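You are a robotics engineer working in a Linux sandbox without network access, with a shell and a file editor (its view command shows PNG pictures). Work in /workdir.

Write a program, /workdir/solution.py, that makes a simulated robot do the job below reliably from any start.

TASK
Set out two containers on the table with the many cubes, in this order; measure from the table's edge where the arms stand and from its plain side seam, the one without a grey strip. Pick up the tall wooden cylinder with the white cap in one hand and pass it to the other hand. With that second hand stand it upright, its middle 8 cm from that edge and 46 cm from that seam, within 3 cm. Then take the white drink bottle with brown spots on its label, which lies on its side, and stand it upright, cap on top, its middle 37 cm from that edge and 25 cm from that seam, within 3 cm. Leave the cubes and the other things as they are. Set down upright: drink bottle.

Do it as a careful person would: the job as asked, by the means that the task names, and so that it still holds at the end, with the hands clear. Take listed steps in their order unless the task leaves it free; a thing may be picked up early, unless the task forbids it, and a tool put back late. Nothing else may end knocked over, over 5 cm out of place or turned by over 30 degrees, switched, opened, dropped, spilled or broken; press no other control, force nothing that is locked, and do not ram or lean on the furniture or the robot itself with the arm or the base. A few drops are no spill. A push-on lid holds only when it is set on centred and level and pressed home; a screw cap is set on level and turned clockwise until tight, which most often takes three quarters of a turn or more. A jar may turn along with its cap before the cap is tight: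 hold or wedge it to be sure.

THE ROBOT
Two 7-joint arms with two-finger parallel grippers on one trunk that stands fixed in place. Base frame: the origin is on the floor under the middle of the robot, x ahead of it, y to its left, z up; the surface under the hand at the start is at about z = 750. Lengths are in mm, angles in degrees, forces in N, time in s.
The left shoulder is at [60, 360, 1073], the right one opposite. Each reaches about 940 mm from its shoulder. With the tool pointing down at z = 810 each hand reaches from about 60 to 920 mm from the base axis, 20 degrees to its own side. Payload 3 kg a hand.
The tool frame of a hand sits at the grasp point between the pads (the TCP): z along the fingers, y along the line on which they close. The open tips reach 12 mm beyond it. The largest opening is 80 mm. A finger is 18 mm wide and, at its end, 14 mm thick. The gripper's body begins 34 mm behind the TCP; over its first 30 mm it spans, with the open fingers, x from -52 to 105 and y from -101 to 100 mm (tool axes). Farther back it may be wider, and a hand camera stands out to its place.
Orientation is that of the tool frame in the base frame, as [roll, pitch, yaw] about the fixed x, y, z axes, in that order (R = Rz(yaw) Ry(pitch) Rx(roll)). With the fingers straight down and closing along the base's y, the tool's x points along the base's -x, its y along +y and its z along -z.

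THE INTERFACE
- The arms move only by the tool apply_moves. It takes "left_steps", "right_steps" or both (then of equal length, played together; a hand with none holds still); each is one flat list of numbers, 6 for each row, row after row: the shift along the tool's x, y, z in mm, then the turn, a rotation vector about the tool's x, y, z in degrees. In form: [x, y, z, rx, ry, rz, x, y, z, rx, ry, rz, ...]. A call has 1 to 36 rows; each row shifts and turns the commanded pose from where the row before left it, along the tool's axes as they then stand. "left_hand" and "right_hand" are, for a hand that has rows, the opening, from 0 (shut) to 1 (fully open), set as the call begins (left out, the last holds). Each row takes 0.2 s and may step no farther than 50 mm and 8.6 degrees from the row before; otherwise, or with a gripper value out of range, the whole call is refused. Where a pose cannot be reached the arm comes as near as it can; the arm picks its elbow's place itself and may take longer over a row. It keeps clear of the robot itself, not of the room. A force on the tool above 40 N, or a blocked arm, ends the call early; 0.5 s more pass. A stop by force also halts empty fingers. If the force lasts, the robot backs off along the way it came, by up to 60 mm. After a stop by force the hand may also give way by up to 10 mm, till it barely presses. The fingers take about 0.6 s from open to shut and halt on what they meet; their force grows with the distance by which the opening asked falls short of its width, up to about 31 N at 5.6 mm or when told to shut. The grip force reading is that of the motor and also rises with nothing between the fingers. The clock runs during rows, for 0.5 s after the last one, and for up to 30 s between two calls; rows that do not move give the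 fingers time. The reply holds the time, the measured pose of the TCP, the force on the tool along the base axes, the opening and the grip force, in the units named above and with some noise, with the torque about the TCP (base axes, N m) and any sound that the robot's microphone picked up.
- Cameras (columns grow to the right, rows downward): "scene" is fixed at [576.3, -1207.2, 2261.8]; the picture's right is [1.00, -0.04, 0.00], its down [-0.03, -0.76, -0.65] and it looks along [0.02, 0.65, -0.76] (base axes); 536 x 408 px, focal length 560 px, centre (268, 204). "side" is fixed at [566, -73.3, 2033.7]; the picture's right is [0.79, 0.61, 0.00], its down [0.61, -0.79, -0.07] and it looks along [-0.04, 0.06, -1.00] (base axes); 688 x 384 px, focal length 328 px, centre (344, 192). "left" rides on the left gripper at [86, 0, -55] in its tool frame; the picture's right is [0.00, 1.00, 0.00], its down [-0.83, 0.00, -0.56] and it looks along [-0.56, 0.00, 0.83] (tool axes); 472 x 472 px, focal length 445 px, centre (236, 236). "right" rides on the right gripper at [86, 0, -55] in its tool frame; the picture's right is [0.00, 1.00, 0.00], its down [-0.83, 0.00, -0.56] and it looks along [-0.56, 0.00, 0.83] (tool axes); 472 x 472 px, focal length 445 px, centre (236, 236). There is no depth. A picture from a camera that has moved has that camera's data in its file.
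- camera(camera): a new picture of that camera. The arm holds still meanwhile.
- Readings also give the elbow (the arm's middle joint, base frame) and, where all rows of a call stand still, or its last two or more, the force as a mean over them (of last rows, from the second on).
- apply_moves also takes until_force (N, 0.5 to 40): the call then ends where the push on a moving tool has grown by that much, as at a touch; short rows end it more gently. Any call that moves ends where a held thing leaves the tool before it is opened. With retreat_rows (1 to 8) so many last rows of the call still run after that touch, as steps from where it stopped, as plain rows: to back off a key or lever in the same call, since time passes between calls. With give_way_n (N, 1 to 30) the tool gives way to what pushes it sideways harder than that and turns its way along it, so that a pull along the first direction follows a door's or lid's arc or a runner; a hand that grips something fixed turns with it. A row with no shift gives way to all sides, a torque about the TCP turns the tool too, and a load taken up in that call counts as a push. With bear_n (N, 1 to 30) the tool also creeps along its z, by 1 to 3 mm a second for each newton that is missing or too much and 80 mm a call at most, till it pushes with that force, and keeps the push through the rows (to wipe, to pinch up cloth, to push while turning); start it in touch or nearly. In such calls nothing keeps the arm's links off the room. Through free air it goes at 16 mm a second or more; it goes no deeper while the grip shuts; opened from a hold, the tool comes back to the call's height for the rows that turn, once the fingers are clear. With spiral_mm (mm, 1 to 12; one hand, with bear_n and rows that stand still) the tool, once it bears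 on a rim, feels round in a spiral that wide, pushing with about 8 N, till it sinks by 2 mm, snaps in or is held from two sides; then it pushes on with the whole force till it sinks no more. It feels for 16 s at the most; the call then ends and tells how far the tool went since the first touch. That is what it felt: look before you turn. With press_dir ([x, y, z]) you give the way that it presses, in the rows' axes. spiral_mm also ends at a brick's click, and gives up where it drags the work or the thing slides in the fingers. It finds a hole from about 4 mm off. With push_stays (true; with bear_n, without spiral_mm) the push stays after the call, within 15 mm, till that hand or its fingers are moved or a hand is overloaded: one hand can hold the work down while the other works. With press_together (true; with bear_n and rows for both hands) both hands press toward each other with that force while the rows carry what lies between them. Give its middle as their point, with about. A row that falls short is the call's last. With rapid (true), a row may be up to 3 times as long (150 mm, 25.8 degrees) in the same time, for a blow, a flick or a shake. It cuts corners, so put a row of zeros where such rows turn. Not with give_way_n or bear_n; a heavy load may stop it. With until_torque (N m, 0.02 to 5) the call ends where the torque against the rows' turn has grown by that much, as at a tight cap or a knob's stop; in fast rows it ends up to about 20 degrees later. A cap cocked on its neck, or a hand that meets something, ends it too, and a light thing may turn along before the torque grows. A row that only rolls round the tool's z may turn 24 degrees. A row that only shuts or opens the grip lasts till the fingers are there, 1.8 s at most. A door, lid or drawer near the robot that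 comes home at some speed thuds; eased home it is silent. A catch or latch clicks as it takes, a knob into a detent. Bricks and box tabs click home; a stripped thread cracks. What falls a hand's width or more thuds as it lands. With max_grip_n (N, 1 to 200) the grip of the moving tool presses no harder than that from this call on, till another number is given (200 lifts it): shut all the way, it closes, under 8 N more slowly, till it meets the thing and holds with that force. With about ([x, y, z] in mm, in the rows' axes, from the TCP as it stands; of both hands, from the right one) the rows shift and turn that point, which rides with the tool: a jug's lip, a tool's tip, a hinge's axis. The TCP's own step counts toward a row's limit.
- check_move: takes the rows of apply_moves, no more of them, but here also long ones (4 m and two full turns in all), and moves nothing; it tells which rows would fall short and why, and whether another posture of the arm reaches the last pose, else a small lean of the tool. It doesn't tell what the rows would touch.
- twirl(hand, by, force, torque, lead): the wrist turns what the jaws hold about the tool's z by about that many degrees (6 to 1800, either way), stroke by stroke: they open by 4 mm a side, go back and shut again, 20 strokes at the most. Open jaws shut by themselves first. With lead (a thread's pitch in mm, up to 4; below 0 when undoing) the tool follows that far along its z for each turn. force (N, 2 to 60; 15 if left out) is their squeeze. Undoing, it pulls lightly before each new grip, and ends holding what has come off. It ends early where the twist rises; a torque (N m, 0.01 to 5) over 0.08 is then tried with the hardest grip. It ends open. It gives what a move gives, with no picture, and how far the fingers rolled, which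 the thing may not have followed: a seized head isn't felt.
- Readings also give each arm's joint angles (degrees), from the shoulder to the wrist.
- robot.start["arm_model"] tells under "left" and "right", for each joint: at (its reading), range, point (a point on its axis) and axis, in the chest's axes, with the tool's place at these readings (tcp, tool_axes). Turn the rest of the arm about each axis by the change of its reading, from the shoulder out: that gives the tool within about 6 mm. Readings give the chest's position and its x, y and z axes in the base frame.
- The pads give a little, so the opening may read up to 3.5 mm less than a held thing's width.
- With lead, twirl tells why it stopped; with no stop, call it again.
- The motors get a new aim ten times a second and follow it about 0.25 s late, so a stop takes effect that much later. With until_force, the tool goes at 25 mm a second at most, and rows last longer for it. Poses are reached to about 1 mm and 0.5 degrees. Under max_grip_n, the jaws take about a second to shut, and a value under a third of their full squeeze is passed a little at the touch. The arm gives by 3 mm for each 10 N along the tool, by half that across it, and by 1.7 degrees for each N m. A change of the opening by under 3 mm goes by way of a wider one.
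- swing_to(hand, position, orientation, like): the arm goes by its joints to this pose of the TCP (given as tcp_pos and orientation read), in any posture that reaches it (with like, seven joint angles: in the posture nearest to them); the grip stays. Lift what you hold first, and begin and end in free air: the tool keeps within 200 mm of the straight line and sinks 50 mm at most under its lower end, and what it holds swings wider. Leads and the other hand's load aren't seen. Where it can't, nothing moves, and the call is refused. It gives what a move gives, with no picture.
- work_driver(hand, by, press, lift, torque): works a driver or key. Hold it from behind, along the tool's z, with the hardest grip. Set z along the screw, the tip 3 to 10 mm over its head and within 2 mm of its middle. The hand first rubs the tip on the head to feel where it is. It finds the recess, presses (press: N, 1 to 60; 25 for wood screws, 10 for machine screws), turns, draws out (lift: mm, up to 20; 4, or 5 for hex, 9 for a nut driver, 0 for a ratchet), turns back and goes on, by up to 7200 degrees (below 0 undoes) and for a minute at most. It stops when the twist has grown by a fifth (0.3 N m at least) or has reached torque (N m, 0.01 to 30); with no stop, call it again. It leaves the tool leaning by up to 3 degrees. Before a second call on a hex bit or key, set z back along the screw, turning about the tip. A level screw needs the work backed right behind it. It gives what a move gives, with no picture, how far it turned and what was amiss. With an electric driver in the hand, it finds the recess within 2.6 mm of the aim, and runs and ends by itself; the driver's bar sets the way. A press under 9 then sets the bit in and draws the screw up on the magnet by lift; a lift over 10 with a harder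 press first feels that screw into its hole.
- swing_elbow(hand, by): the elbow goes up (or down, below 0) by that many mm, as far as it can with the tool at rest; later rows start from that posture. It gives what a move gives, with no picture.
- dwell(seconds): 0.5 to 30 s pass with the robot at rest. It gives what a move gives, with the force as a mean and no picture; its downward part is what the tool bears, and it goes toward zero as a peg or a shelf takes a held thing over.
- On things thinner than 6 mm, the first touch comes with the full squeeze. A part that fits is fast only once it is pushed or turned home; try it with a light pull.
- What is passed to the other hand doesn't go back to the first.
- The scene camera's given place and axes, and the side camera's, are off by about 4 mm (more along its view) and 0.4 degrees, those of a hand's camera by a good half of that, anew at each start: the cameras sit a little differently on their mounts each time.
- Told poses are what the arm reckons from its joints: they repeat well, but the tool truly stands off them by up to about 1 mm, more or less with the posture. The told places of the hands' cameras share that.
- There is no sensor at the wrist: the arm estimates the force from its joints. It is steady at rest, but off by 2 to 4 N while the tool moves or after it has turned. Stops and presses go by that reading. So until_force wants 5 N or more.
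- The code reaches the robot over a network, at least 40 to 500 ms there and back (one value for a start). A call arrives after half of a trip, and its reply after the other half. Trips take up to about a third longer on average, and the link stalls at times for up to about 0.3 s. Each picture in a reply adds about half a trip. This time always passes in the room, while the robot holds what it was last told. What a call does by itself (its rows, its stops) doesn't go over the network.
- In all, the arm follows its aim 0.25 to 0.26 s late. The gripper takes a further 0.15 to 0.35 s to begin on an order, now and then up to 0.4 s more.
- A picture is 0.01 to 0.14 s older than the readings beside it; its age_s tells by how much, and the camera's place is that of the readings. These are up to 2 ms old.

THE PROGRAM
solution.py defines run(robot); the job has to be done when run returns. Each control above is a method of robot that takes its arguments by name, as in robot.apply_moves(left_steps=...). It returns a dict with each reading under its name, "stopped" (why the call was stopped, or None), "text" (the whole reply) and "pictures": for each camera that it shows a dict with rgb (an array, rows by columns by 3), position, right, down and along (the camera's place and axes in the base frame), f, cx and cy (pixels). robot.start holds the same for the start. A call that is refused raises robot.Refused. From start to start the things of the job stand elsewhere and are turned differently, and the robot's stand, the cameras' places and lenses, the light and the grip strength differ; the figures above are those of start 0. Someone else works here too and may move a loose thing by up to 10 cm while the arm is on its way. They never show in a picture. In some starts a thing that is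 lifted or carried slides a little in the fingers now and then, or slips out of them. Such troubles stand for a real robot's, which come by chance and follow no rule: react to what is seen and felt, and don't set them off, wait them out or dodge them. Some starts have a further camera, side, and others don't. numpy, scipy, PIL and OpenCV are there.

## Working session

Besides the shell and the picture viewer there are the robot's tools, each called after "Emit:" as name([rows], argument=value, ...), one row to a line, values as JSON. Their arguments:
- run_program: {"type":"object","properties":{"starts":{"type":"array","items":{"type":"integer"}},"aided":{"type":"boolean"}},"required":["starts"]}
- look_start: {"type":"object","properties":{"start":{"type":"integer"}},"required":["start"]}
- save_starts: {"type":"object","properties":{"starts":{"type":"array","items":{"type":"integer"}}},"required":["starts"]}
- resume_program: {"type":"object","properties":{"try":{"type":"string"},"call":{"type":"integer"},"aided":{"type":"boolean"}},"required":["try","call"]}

Start 0 reads:
clock: 0.0
left_tcp_pos: [580.1, 245.9, 1080.6]
left_orientation: [179.9, -0.1, 180.0]
left_ft_force: [0.0, 0.0, 0.0]
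left_wrist_torque: [0.0, 0.0, 0.0]
left_grip_width: 80.0
left_grip_force: 0.1
left_joint angles: [5.2, -2.9, 7.1, 120.6, 0.4, 62.4, 12.2]
left_elbow: [124.1, 343.8, 1393.0]
right_tcp_pos: [541.0, -182.1, 1051.2]
right_orientation: [180.0, -0.1, 179.9]
right_ft_force: [0.0, 0.0, 0.0]
right_wrist_torque: [0.0, 0.0, 0.0]
right_grip_width: 80.0
right_grip_force: 0.1
right_joint angles: [15.2, -4.7, 5.0, 127.1, 0.6, 57.6, 20.0]
right_elbow: [112.2, -338.0, 1395.0]
chest position: [0.2, 0.0, 1073.1]
chest axes: [[1.0, 0.0, 0.0], [0.0, 1.0, 0.0], [0.0, 0.0, 1.0]]
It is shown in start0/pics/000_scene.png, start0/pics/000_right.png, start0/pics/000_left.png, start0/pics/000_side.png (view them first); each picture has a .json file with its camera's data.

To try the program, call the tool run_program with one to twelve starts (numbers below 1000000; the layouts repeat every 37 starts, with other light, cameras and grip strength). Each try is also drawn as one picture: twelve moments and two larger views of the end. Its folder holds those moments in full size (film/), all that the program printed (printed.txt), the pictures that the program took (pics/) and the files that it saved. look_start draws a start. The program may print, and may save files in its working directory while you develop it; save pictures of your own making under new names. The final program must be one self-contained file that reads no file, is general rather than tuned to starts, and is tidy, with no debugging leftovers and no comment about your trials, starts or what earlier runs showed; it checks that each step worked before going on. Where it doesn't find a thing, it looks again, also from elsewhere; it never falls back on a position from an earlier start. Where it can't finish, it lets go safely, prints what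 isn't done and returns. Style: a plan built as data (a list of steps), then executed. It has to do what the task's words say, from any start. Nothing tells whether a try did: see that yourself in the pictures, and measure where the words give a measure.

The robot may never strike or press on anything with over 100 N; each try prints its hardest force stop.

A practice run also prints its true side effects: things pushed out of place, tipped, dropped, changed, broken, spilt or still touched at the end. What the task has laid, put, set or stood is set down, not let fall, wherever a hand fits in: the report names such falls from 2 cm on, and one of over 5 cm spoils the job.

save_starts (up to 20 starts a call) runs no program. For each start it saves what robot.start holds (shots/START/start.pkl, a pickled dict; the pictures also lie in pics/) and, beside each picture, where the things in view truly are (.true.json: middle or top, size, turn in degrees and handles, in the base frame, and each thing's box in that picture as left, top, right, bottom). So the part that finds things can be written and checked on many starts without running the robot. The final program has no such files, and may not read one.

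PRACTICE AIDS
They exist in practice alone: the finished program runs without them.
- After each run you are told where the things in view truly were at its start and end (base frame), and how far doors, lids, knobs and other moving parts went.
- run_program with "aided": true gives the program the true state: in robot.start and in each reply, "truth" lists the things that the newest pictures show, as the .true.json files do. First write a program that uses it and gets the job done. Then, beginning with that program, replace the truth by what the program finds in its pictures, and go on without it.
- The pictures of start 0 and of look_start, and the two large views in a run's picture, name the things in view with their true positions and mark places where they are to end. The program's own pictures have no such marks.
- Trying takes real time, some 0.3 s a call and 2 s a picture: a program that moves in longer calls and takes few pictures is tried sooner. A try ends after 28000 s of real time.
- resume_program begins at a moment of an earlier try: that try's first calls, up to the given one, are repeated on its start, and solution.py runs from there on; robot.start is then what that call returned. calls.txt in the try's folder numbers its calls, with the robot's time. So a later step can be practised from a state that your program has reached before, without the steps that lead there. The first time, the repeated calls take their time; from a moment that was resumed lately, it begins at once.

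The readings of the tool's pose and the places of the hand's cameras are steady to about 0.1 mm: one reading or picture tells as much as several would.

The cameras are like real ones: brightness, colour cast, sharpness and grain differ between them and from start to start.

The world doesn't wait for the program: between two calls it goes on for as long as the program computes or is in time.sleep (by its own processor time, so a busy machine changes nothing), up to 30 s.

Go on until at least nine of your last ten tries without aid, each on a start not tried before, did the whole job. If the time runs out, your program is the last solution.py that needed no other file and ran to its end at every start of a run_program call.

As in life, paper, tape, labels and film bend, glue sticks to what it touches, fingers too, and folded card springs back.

```bash
cd /workdir; ls -laR . | head -50; cat start0/pics/*.json; nproc; python3 -V
```

```text
.:
total 16
drwxr-xr-x  4 agent agent 4096 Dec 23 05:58 .
drwxr-xr-x 22 root  root  4096 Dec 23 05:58 ..
drwxr-xr-x  2 agent agent 4096 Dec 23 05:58 pics
drwxr-xr-x  3 agent agent 4096 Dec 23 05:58 start0

./pics:
total 8
drwxr-xr-x 2 agent agent 4096 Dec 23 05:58 .
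drwxr-xr-x 4 agent agent 4096 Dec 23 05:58 ..

./start0:
total 12
drwxr-xr-x 3 agent agent 4096 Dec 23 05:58 .
drwxr-xr-x 4 agent agent 4096 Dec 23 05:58 ..
drwxr-xr-x 2 agent agent 4096 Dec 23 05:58 pics

./start0/pics:
total 1388
drwxr-xr-x 2 agent agent   4096 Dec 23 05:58 .
drwxr-xr-x 3 agent agent   4096 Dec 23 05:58 ..
-rw-r--r-- 1 agent agent    194 Jan  1  1970 000_left.json
-rw-r--r-- 1 agent agent 307539 Jan  1  1970 000_left.png
-rw-r--r-- 1 agent agent    194 Jan  1  1970 000_right.json
-rw-r--r-- 1 agent agent 309206 Jan  1  1970 000_right.png
-rw-r--r-- 1 agent agent    198 Jan  1  1970 000_scene.json
-rw-r--r-- 1 agent agent 339271 Jan  1  1970 000_scene.png
-rw-r--r-- 1 agent agent    194 Jan  1  1970 000_side.json
-rw-r--r-- 1 agent agent 431142 Jan  1  1970 000_side.png
{"position": [494.9, 245.9, 1135.1], "right": [-0.0002, 1.0, 0.0014], "down": [0.8272, -0.0006, 0.5619], "along": [0.5619, 0.0013, -0.8272], "f": 444.6, "cx": 236.0, "cy": 236.0, "age_s": 0.046}{"position": [455.0, -181.6, 1105.4], "right": [0.0019, 1.0, 0.001], "down": [0.8277, -0.0021, 0.5612], "along": [0.5612, -0.0003, -0.8277], "f": 444.6, "cx": 236.0, "cy": 236.0, "age_s": 0.037}{"position": [576.3, -1207.2, 2261.8], "right": [0.9993, -0.0375, 0.0], "down": [-0.0284, -0.7563, -0.6536], "along": [0.0245, 0.6531, -0.7568], "f": 560.5, "cx": 268.0, "cy": 204.0, "age_s": 0.048}{"position": [566.0, -73.3, 2033.7], "right": [0.7904, 0.6125, 0.0], "down": [0.611, -0.7884, -0.0716], "along": [-0.0439, 0.0566, -0.9974], "f": 328.4, "cx": 344.0, "cy": 192.0, "age_s": 0.051}2
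Python 3.13.15
```

View /workdir/start0/pics/000_scene.png

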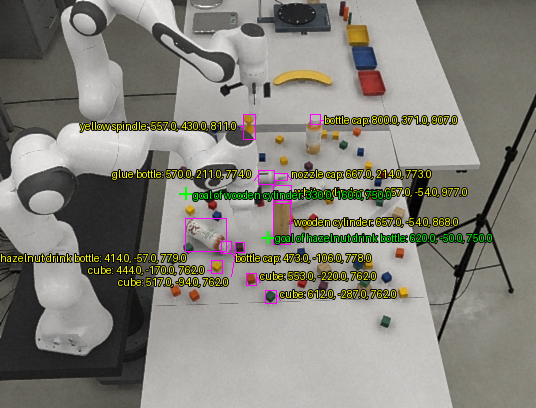

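View /workdir/start0/pics/000_side.png

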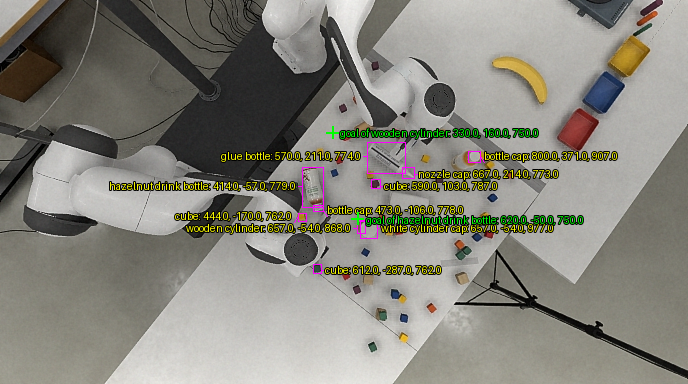

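View /workdir/start0/pics/000_left.png

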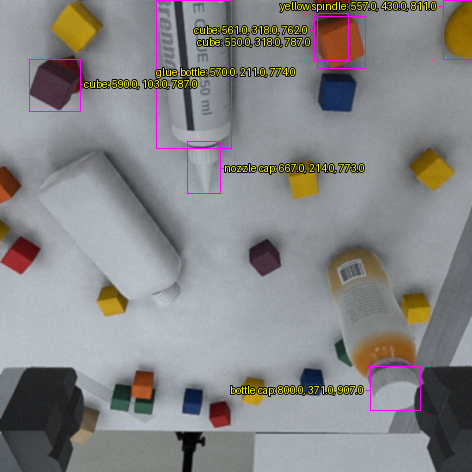

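View /workdir/start0/pics/000_right.png

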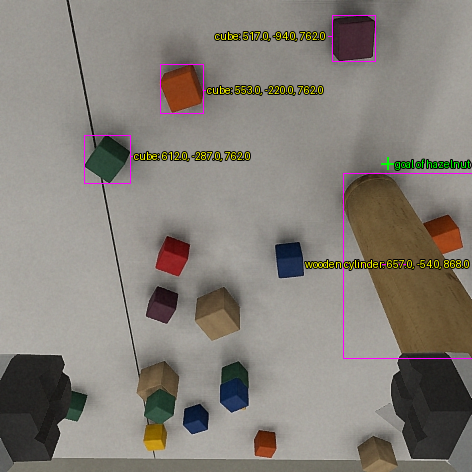

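Emit:
save_starts(starts=[0,1,2,3,4,5,6,7,8,9,10,11,12,13,14,15,16,17,18,19])

```text
shots/0: start.pkl, pics/000_scene.true.json, pics/000_right.true.json, pics/000_left.true.json, pics/000_side.true.json
shots/1: start.pkl, pics/000_scene.true.json, pics/000_right.true.json, pics/000_left.true.json, pics/000_side.true.json
shots/2: start.pkl, pics/000_scene.true.json, pics/000_right.true.json, pics/000_left.true.json, pics/000_side.true.json
shots/3: start.pkl, pics/000_scene.true.json, pics/000_right.true.json, pics/000_left.true.json, pics/000_side.true.json
shots/4: start.pkl, pics/000_scene.true.json, pics/000_right.true.json, pics/000_left.true.json, pics/000_side.true.json
shots/5: start.pkl, pics/000_scene.true.json, pics/000_right.true.json, pics/000_left.true.json, pics/000_side.true.json
shots/6: start.pkl, pics/000_scene.true.json, pics/000_right.true.json, pics/000_left.true.json, pics/000_side.true.json
shots/7: start.pkl, pics/000_scene.true.json, pics/000_right.true.json, pics/000_left.true.json, pics/000_side.true.json
shots/8: start.pkl, pics/000_scene.true.json, pics/000_right.true.json, pics/000_left.true.json, pics/000_side.true.json
shots/9: start.pkl, pics/000_scene.true.json, pics/000_right.true.json, pics/000_left.true.json, pics/000_side.true.json
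shots/10: start.pkl, pics/000_scene.true.json, pics/000_right.true.json, pics/000_left.true.json, pics/000_side.true.json
shots/11: start.pkl, pics/000_scene.true.json, pics/000_right.true.json, pics/000_left.true.json, pics/000_side.true.json
shots/12: start.pkl, pics/000_scene.true.json, pics/000_right.true.json, pics/000_left.true.json, pics/000_side.true.json
shots/13: start.pkl, pics/000_scene.true.json, pics/000_right.true.json, pics/000_left.true.json, pics/000_side.true.json
shots/14: start.pkl, pics/000_scene.true.json, pics/000_right.true.json, pics/000_left.true.json, pics/000_side.true.json
shots/15: start.pkl, pics/000_scene.true.json, pics/000_right.true.json, pics/000_left.true.json, pics/000_side.true.json
shots/16: start.pkl, pics/000_scene.true.json, pics/000_right.true.json, pics/000_left.true.json, pics/000_side.true.json
shots/17: start.pkl, pics/000_scene.true.json, pics/000_right.true.json, pics/000_left.true.json, pics/000_side.true.json
shots/18: start.pkl, pics/000_scene.true.json, pics/000_right.true.json, pics/000_left.true.json, pics/000_side.true.json
shots/19: start.pkl, pics/000_scene.true.json, pics/000_right.true.json, pics/000_left.true.json, pics/000_side.true.json
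```

Emit:
look_start(start=1)

```text
clock: 0.0
left_tcp_pos: [480.0, 70.0, 1042.8]
left_orientation: [180.0, 0.0, -179.9]
left_ft_force: [0.0, 0.0, 0.0]
left_wrist_torque: [0.0, 0.0, 0.0]
left_grip_width: 79.9
left_grip_force: 0.0
left_joint angles: [26.6, -4.6, 7.9, 128.2, 0.8, 56.3, 34.1]
left_elbow: [105.1, 325.0, 1394.9]
right_tcp_pos: [495.2, -381.9, 1003.3]
right_orientation: [-180.0, 0.0, -180.0]
right_ft_force: [0.0, 0.0, 0.0]
right_wrist_torque: [0.0, 0.0, 0.0]
right_grip_width: 79.9
right_grip_force: 0.0
right_joint angles: [-4.0, -14.0, 1.1, 144.9, 0.4, 49.1, -3.2]
right_elbow: [64.1, -358.8, 1399.9]
chest position: [0.0, 0.0, 1073.1]
chest axes: [[1.0, 0.0004, 0.0], [-0.0004, 1.0, 0.0], [0.0, 0.0, 1.0]]
pictures: runs/002_start1/pics/000_scene.png, runs/002_start1/pics/000_right.png, runs/002_start1/pics/000_left.png, runs/002_start1/pics/000_side.png
```

Emit:
save_starts(starts=[20,21,22,23,24,25,26,27,28,29,30,31,32,33,34,35,36])

```text
shots/20: start.pkl, pics/000_scene.true.json, pics/000_right.true.json, pics/000_left.true.json, pics/000_side.true.json
shots/21: start.pkl, pics/000_scene.true.json, pics/000_right.true.json, pics/000_left.true.json, pics/000_side.true.json
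shots/22: start.pkl, pics/000_scene.true.json, pics/000_right.true.json, pics/000_left.true.json, pics/000_side.true.json
shots/23: start.pkl, pics/000_scene.true.json, pics/000_right.true.json, pics/000_left.true.json, pics/000_side.true.json
shots/24: start.pkl, pics/000_scene.true.json, pics/000_right.true.json, pics/000_left.true.json, pics/000_side.true.json
shots/25: start.pkl, pics/000_scene.true.json, pics/000_right.true.json, pics/000_left.true.json, pics/000_side.true.json
shots/26: start.pkl, pics/000_scene.true.json, pics/000_right.true.json, pics/000_left.true.json, pics/000_side.true.json
shots/27: start.pkl, pics/000_scene.true.json, pics/000_right.true.json, pics/000_left.true.json, pics/000_side.true.json
shots/28: start.pkl, pics/000_scene.true.json, pics/000_right.true.json, pics/000_left.true.json, pics/000_side.true.json
shots/29: start.pkl, pics/000_scene.true.json, pics/000_right.true.json, pics/000_left.true.json, pics/000_side.true.json
shots/30: start.pkl, pics/000_scene.true.json, pics/000_right.true.json, pics/000_left.true.json, pics/000_side.true.json
shots/31: start.pkl, pics/000_scene.true.json, pics/000_right.true.json, pics/000_left.true.json, pics/000_side.true.json
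shots/32: start.pkl, pics/000_scene.true.json, pics/000_right.true.json, pics/000_left.true.json, pics/000_side.true.json
shots/33: start.pkl, pics/000_scene.true.json, pics/000_right.true.json, pics/000_left.true.json, pics/000_side.true.json
shots/34: start.pkl, pics/000_scene.true.json, pics/000_right.true.json, pics/000_left.true.json, pics/000_side.true.json
shots/35: start.pkl, pics/000_scene.true.json, pics/000_right.true.json, pics/000_left.true.json, pics/000_side.true.json
shots/36: start.pkl, pics/000_scene.true.json, pics/000_right.true.json, pics/000_left.true.json, pics/000_side.true.json
```

```bash
cd /workdir; cat shots/0/pics/000_scene.true.json; echo; cat shots/0/pics/000_side.true.json; echo; python3 -c "
import pickle
s=pickle.load(open('shots/0/start.pkl','rb'))
for k,v in s.items():
    if k!='pictures': print(k,repr(v))
for k,v in s['pictures'].items(): print(k,{a:(b if a!='rgb' else b.shape) for a,b in v.items()})
"; ls shots/0/pics
```

```text
{"time_s": 0.0, "things": [{"name": "wooden cylinder", "centre": [657.0, -54.0, 868.0], "size": [52.0, 52.0, 236.0], "yaw": -150.0, "tilt": 0, "foot_top_z": [750.0, 986.0], "box": [273, 200, 290, 244]}, {"name": "middle table", "top": [680.0, 100.0, 750.0], "size": [780.0, 820.0], "yaw": 90.0}, {"name": "hazelnut drink bottle", "centre": [414.0, -57.0, 779.0], "size": [59.0, 59.0, 162.0], "yaw": -129.0, "tilt": 90, "foot_top_z": [737.0, 820.0], "box": [185, 218, 226, 251]}, {"name": "white cylinder cap", "centre": [657.0, -54.0, 977.0], "size": [53.0, 53.0, 27.0], "yaw": -150.0, "tilt": 0, "foot_top_z": [963.0, 990.0], "box": [273, 185, 291, 203]}, {"name": "bottle cap", "centre": [473.0, -106.0, 778.0], "size": [37.0, 37.0, 16.0], "yaw": -129.0, "tilt": 90, "foot_top_z": [752.0, 805.0], "box": [221, 241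, 231, 253]}, {"name": "cube", "centre": [553.0, -220.0, 762.0], "size": [25.0, 25.0, 25.0], "yaw": 108.0, "tilt": 0, "foot_top_z": [750.0, 775.0], "box": [246, 273, 256, 285]}, {"name": "cube", "centre": [560.0, 318.0, 787.0], "size": [25.0, 25.0, 25.0], "yaw": 113.0, "tilt": 0, "foot_top_z": [775.0, 800.0]}, {"name": "cube", "centre": [517.0, -94.0, 762.0], "size": [25.0, 25.0, 25.0], "yaw": 96.0, "tilt": 0, "foot_top_z": [750.0, 775.0], "box": [235, 242, 244, 252]}, {"name": "cube", "centre": [444.0, -170.0, 762.0], "size": [25.0, 25.0, 25.0], "yaw": 141.0, "tilt": 0, "foot_top_z": [750.0, 775.0], "box": [211, 260, 222, 273]}, {"name": "bottle cap", "centre": [800.0, 371.0, 907.0], "size": [37.0, 37.0, 16.0], "yaw": 65.0, "tilt": 0, "foot_top_z": [899.0, 915.0], "box": [310, 114, 320, 124]}, {"name": "glue bottle", "centre": [570.0, 211.0, 774.0], "size": [49.0, 49.0, 170.0], "yaw": -88.0, "tilt": 90, "foot_top_z": [744.0, 804.0], "box": [258, 170, 274, 184]}, {"name": "cube", "centre": [612.0, -287.0, 762.0], "size": [25.0, 25.0, 25.0], "yaw": 139.0, "tilt": 0, "foot_top_z": [750.0, 775.0], "box": [265, 290, 276, 303]}, {"name": "nozzle cap", "centre": [667.0, 214.0, 773.0], "size": [27.0, 27.0, 48.0], "yaw": -88.0, "tilt": 90, "foot_top_z": [757.0, 790.0], "box": [274, 173, 287, 180]}, {"name": "cube", "centre": [590.0, 103.0, 787.0], "size": [25.0, 25.0, 25.0], "yaw": 148.0, "tilt": 0, "foot_top_z": [775.0, 800.0]}, {"name": "cube", "centre": [561.0, 318.0, 762.0], "size": [25.0, 25.0, 25.0], "yaw": 104.0, "tilt": 0, "foot_top_z": [750.0, 775.0]}, {"name": "yellow spindle", "centre": [557.0, 430.0, 811.0], "size": [46.0, 46.0, 123.0], "yaw": 90.0, "tilt": 0, "foot_top_z": [750.0, 873.0], "box": [243, 114, 255, 139]}]}
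{"time_s": 0.0, "things": [{"name": "wooden cylinder", "centre": [657.0, -54.0, 868.0], "size": [52.0, 52.0, 236.0], "yaw": -150.0, "tilt": 0, "foot_top_z": [750.0, 986.0], "box": [357, 220, 365, 233]}, {"name": "middle table", "top": [680.0, 100.0, 750.0], "size": [780.0, 820.0], "yaw": 90.0}, {"name": "hazelnut drink bottle", "centre": [414.0, -57.0, 779.0], "size": [59.0, 59.0, 162.0], "yaw": -129.0, "tilt": 90, "foot_top_z": [737.0, 820.0], "box": [302, 167, 323, 207]}, {"name": "white cylinder cap", "centre": [657.0, -54.0, 977.0], "size": [53.0, 53.0, 27.0], "yaw": -150.0, "tilt": 0, "foot_top_z": [963.0, 990.0], "box": [360, 221, 377, 238]}, {"name": "bottle cap", "centre": [473.0, -106.0, 778.0], "size": [37.0, 37.0, 16.0], "yaw": -129.0, "tilt": 90, "foot_top_z": [752.0, 805.0], "box": [313, 205, 323, 211]}, {"name": "cube", "centre": [553.0, -220.0, 762.0], "size": [25.0, 25.0, 25.0], "yaw": 108.0, "tilt": 0, "foot_top_z": [750.0, 775.0]}, {"name": "cube", "centre": [560.0, 318.0, 787.0], "size": [25.0, 25.0, 25.0], "yaw": 113.0, "tilt": 0, "foot_top_z": [775.0, 800.0]}, {"name": "cube", "centre": [517.0, -94.0, 762.0], "size": [25.0, 25.0, 25.0], "yaw": 96.0, "tilt": 0, "foot_top_z": [750.0, 775.0]}, {"name": "cube", "centre": [444.0, -170.0, 762.0], "size": [25.0, 25.0, 25.0], "yaw": 141.0, "tilt": 0, "foot_top_z": [750.0, 775.0], "box": [298, 213, 306, 221]}, {"name": "bottle cap", "centre": [800.0, 371.0, 907.0], "size": [37.0, 37.0, 16.0], "yaw": 65.0, "tilt": 0, "foot_top_z": [899.0, 915.0], "box": [468, 151, 480, 162]}, {"name": "glue bottle", "centre": [570.0, 211.0, 774.0], "size": [49.0, 49.0, 170.0], "yaw": -88.0, "tilt": 90, "foot_top_z": [744.0, 804.0], "box": [367, 142, 405, 173]}, {"name": "cube", "centre": [612.0, -287.0, 762.0], "size": [25.0,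 25.0, 25.0], "yaw": 139.0, "tilt": 0, "foot_top_z": [750.0, 775.0], "box": [313, 264, 321, 273]}, {"name": "nozzle cap", "centre": [667.0, 214.0, 773.0], "size": [27.0, 27.0, 48.0], "yaw": -88.0, "tilt": 90, "foot_top_z": [757.0, 790.0], "box": [402, 167, 414, 178]}, {"name": "cube", "centre": [590.0, 103.0, 787.0], "size": [25.0, 25.0, 25.0], "yaw": 148.0, "tilt": 0, "foot_top_z": [775.0, 800.0], "box": [371, 179, 380, 188]}, {"name": "cube", "centre": [561.0, 318.0, 762.0], "size": [25.0, 25.0, 25.0], "yaw": 104.0, "tilt": 0, "foot_top_z": [750.0, 775.0]}, {"name": "yellow spindle", "centre": [557.0, 430.0, 811.0], "size": [46.0, 46.0, 123.0], "yaw": 90.0, "tilt": 0, "foot_top_z": [750.0, 873.0]}]}
stopped None
text 'clock: 0.0\nleft_tcp_pos: [580.1, 245.9, 1080.6]\nleft_orientation: [179.9, -0.1, 180.0]\nleft_ft_force: [0.0, 0.0, 0.0]\nleft_wrist_torque: [0.0, 0.0, 0.0]\nleft_grip_width: 80.0\nleft_grip_force: 0.1\nleft_joint angles: [5.2, -2.9, 7.1, 120.6, 0.4, 62.4, 12.2]\nleft_elbow: [124.1, 343.8, 1393.0]\nright_tcp_pos: [541.0, -182.1, 1051.2]\nright_orientation: [180.0, -0.1, 179.9]\nright_ft_force: [0.0, 0.0, 0.0]\nright_wrist_torque: [0.0, 0.0, 0.0]\nright_grip_width: 80.0\nright_grip_force: 0.1\nright_joint angles: [15.2, -4.7, 5.0, 127.1, 0.6, 57.6, 20.0]\nright_elbow: [112.2, -338.0, 1395.0]\nchest position: [0.2, 0.0, 1073.1]\nchest axes: [[1.0, 0.0, 0.0], [0.0, 1.0, 0.0], [0.0, 0.0, 1.0]]'
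clock 0.0
left_tcp_pos [580.1, 245.9, 1080.6]
left_orientation [179.9, -0.1, 180.0]
left_ft_force [0.0, 0.0, 0.0]
left_wrist_torque [0.0, 0.0, 0.0]
left_grip_width 80.0
left_grip_force 0.1
left_joint angles [5.2, -2.9, 7.1, 120.6, 0.4, 62.4, 12.2]
left_elbow [124.1, 343.8, 1393.0]
right_tcp_pos [541.0, -182.1, 1051.2]
right_orientation [180.0, -0.1, 179.9]
right_ft_force [0.0, 0.0, 0.0]
right_wrist_torque [0.0, 0.0, 0.0]
right_grip_width 80.0
right_grip_force 0.1
right_joint angles [15.2, -4.7, 5.0, 127.1, 0.6, 57.6, 20.0]
right_elbow [112.2, -338.0, 1395.0]
chest position [0.2, 0.0, 1073.1]
chest axes [[1.0, 0.0, 0.0], [0.0, 1.0, 0.0], [0.0, 0.0, 1.0]]
arm_model {'left': {'at': [5.19, -2.94, 7.11, 120.57, 0.36, 62.42, 12.17], 'range': [[-164.0, 164.0], [-99.0, 99.0], [-164.0, 164.0], [6.0, 174.0], [-164.0, 164.0], [-33.0, 179.0], [-209.0, 119.0]], 'point': [[60.0, 360.0, 0.0], [60.0, 360.0, 0.0], [43.9, 361.5, 315.6], [124.4, 343.9, 319.8], [494.3, 264.0, 214.6], [494.3, 264.0, 214.6], [580.2, 245.6, 107.5]], 'axis': [[0.0, 0.0, -1.0], [0.0904, 0.9959, 0.0], [0.0511, -0.0046, -0.9987], [0.2129, 0.977, 0.0064], [-0.8661, 0.1857, 0.4641], [0.2101, 0.9777, 0.0007], [0.001, -0.001, 1.0]], 'slides': [False, False, False, False, False, False, False], 'tcp': [580.1, 245.7, 7.5], 'tool_axes': [[-1.0, -0.0008, 0.001], [-0.0008, 1.0, 0.001], [-0.001, 0.001, -1.0]]}, 'right': {'at': [15.2, -4.66, 5.02, 127.08, 0.56, 57.65, 19.98], 'range': [[-164.0, 164.0], [-99.0, 99.0], [-164.0, 164.0], [6.0, 174.0], [-164.0, 164.0], [-33.0, 179.0], [-209.0, 119.0]], 'point': [[60.0, -360.0, 0.0], [60.0, -360.0, 0.0], [35.2, -366.7, 315.0], [112.4, -338.3, 321.6], [458.4, -212.0, 185.3], [458.4, -212.0, 185.3], [540.9, -181.9, 78.2]], 'axis': [[0.0, 0.0, 1.0], [-0.2622, 0.965, 0.0], [-0.0784, -0.0213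, 0.9967], [-0.3454, 0.9384, -0.0071], [0.7934, 0.2879, -0.5363], [-0.3405, 0.9402, 0.0011], [-0.0017, 0.0006, -1.0]], 'slides': [False, False, False, False, False, False, False], 'tcp': [540.8, -181.9, -21.8], 'tool_axes': [[-1.0, 0.0013, 0.0017], [0.0013, 1.0, 0.0006], [-0.0017, 0.0006, -1.0]]}}
scene {'position': array([  576.3, -1207.2,  2261.8]), 'right': array([ 0.9993, -0.0375,  0.    ]), 'down': array([-0.0284, -0.7563, -0.6536]), 'along': array([ 0.0245,  0.6531, -0.7568]), 'f': 560.5, 'cx': 268.0, 'cy': 204.0, 'age_s': 0.048, 'rgb': (408, 536, 3)}
right {'position': array([ 455. , -181.6, 1105.4]), 'right': array([0.0019, 1.    , 0.001 ]), 'down': array([ 0.8277, -0.0021,  0.5612]), 'along': array([ 5.612e-01, -3.000e-04, -8.277e-01]), 'f': 444.6, 'cx': 236.0, 'cy': 236.0, 'age_s': 0.037, 'rgb': (472, 472, 3)}
left {'position': array([ 494.9,  245.9, 1135.1]), 'right': array([-2.0e-04,  1.0e+00,  1.4e-03]), 'down': array([ 8.272e-01, -6.000e-04,  5.619e-01]), 'along': array([ 0.5619,  0.0013, -0.8272]), 'f': 444.6, 'cx': 236.0, 'cy': 236.0, 'age_s': 0.046, 'rgb': (472, 472, 3)}
side {'position': array([ 566. ,  -73.3, 2033.7]), 'right': array([0.7904, 0.6125, 0.    ]), 'down': array([ 0.611 , -0.7884, -0.0716]), 'along': array([-0.0439,  0.0566, -0.9974]), 'f': 328.4, 'cx': 344.0, 'cy': 192.0, 'age_s': 0.051, 'rgb': (384, 688, 3)}
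000_left.json
000_left.png
000_left.true.json
000_right.json
000_right.png
000_right.true.json
000_scene.json
000_scene.png
000_scene.true.json
000_side.json
000_side.png
000_side.true.json
```

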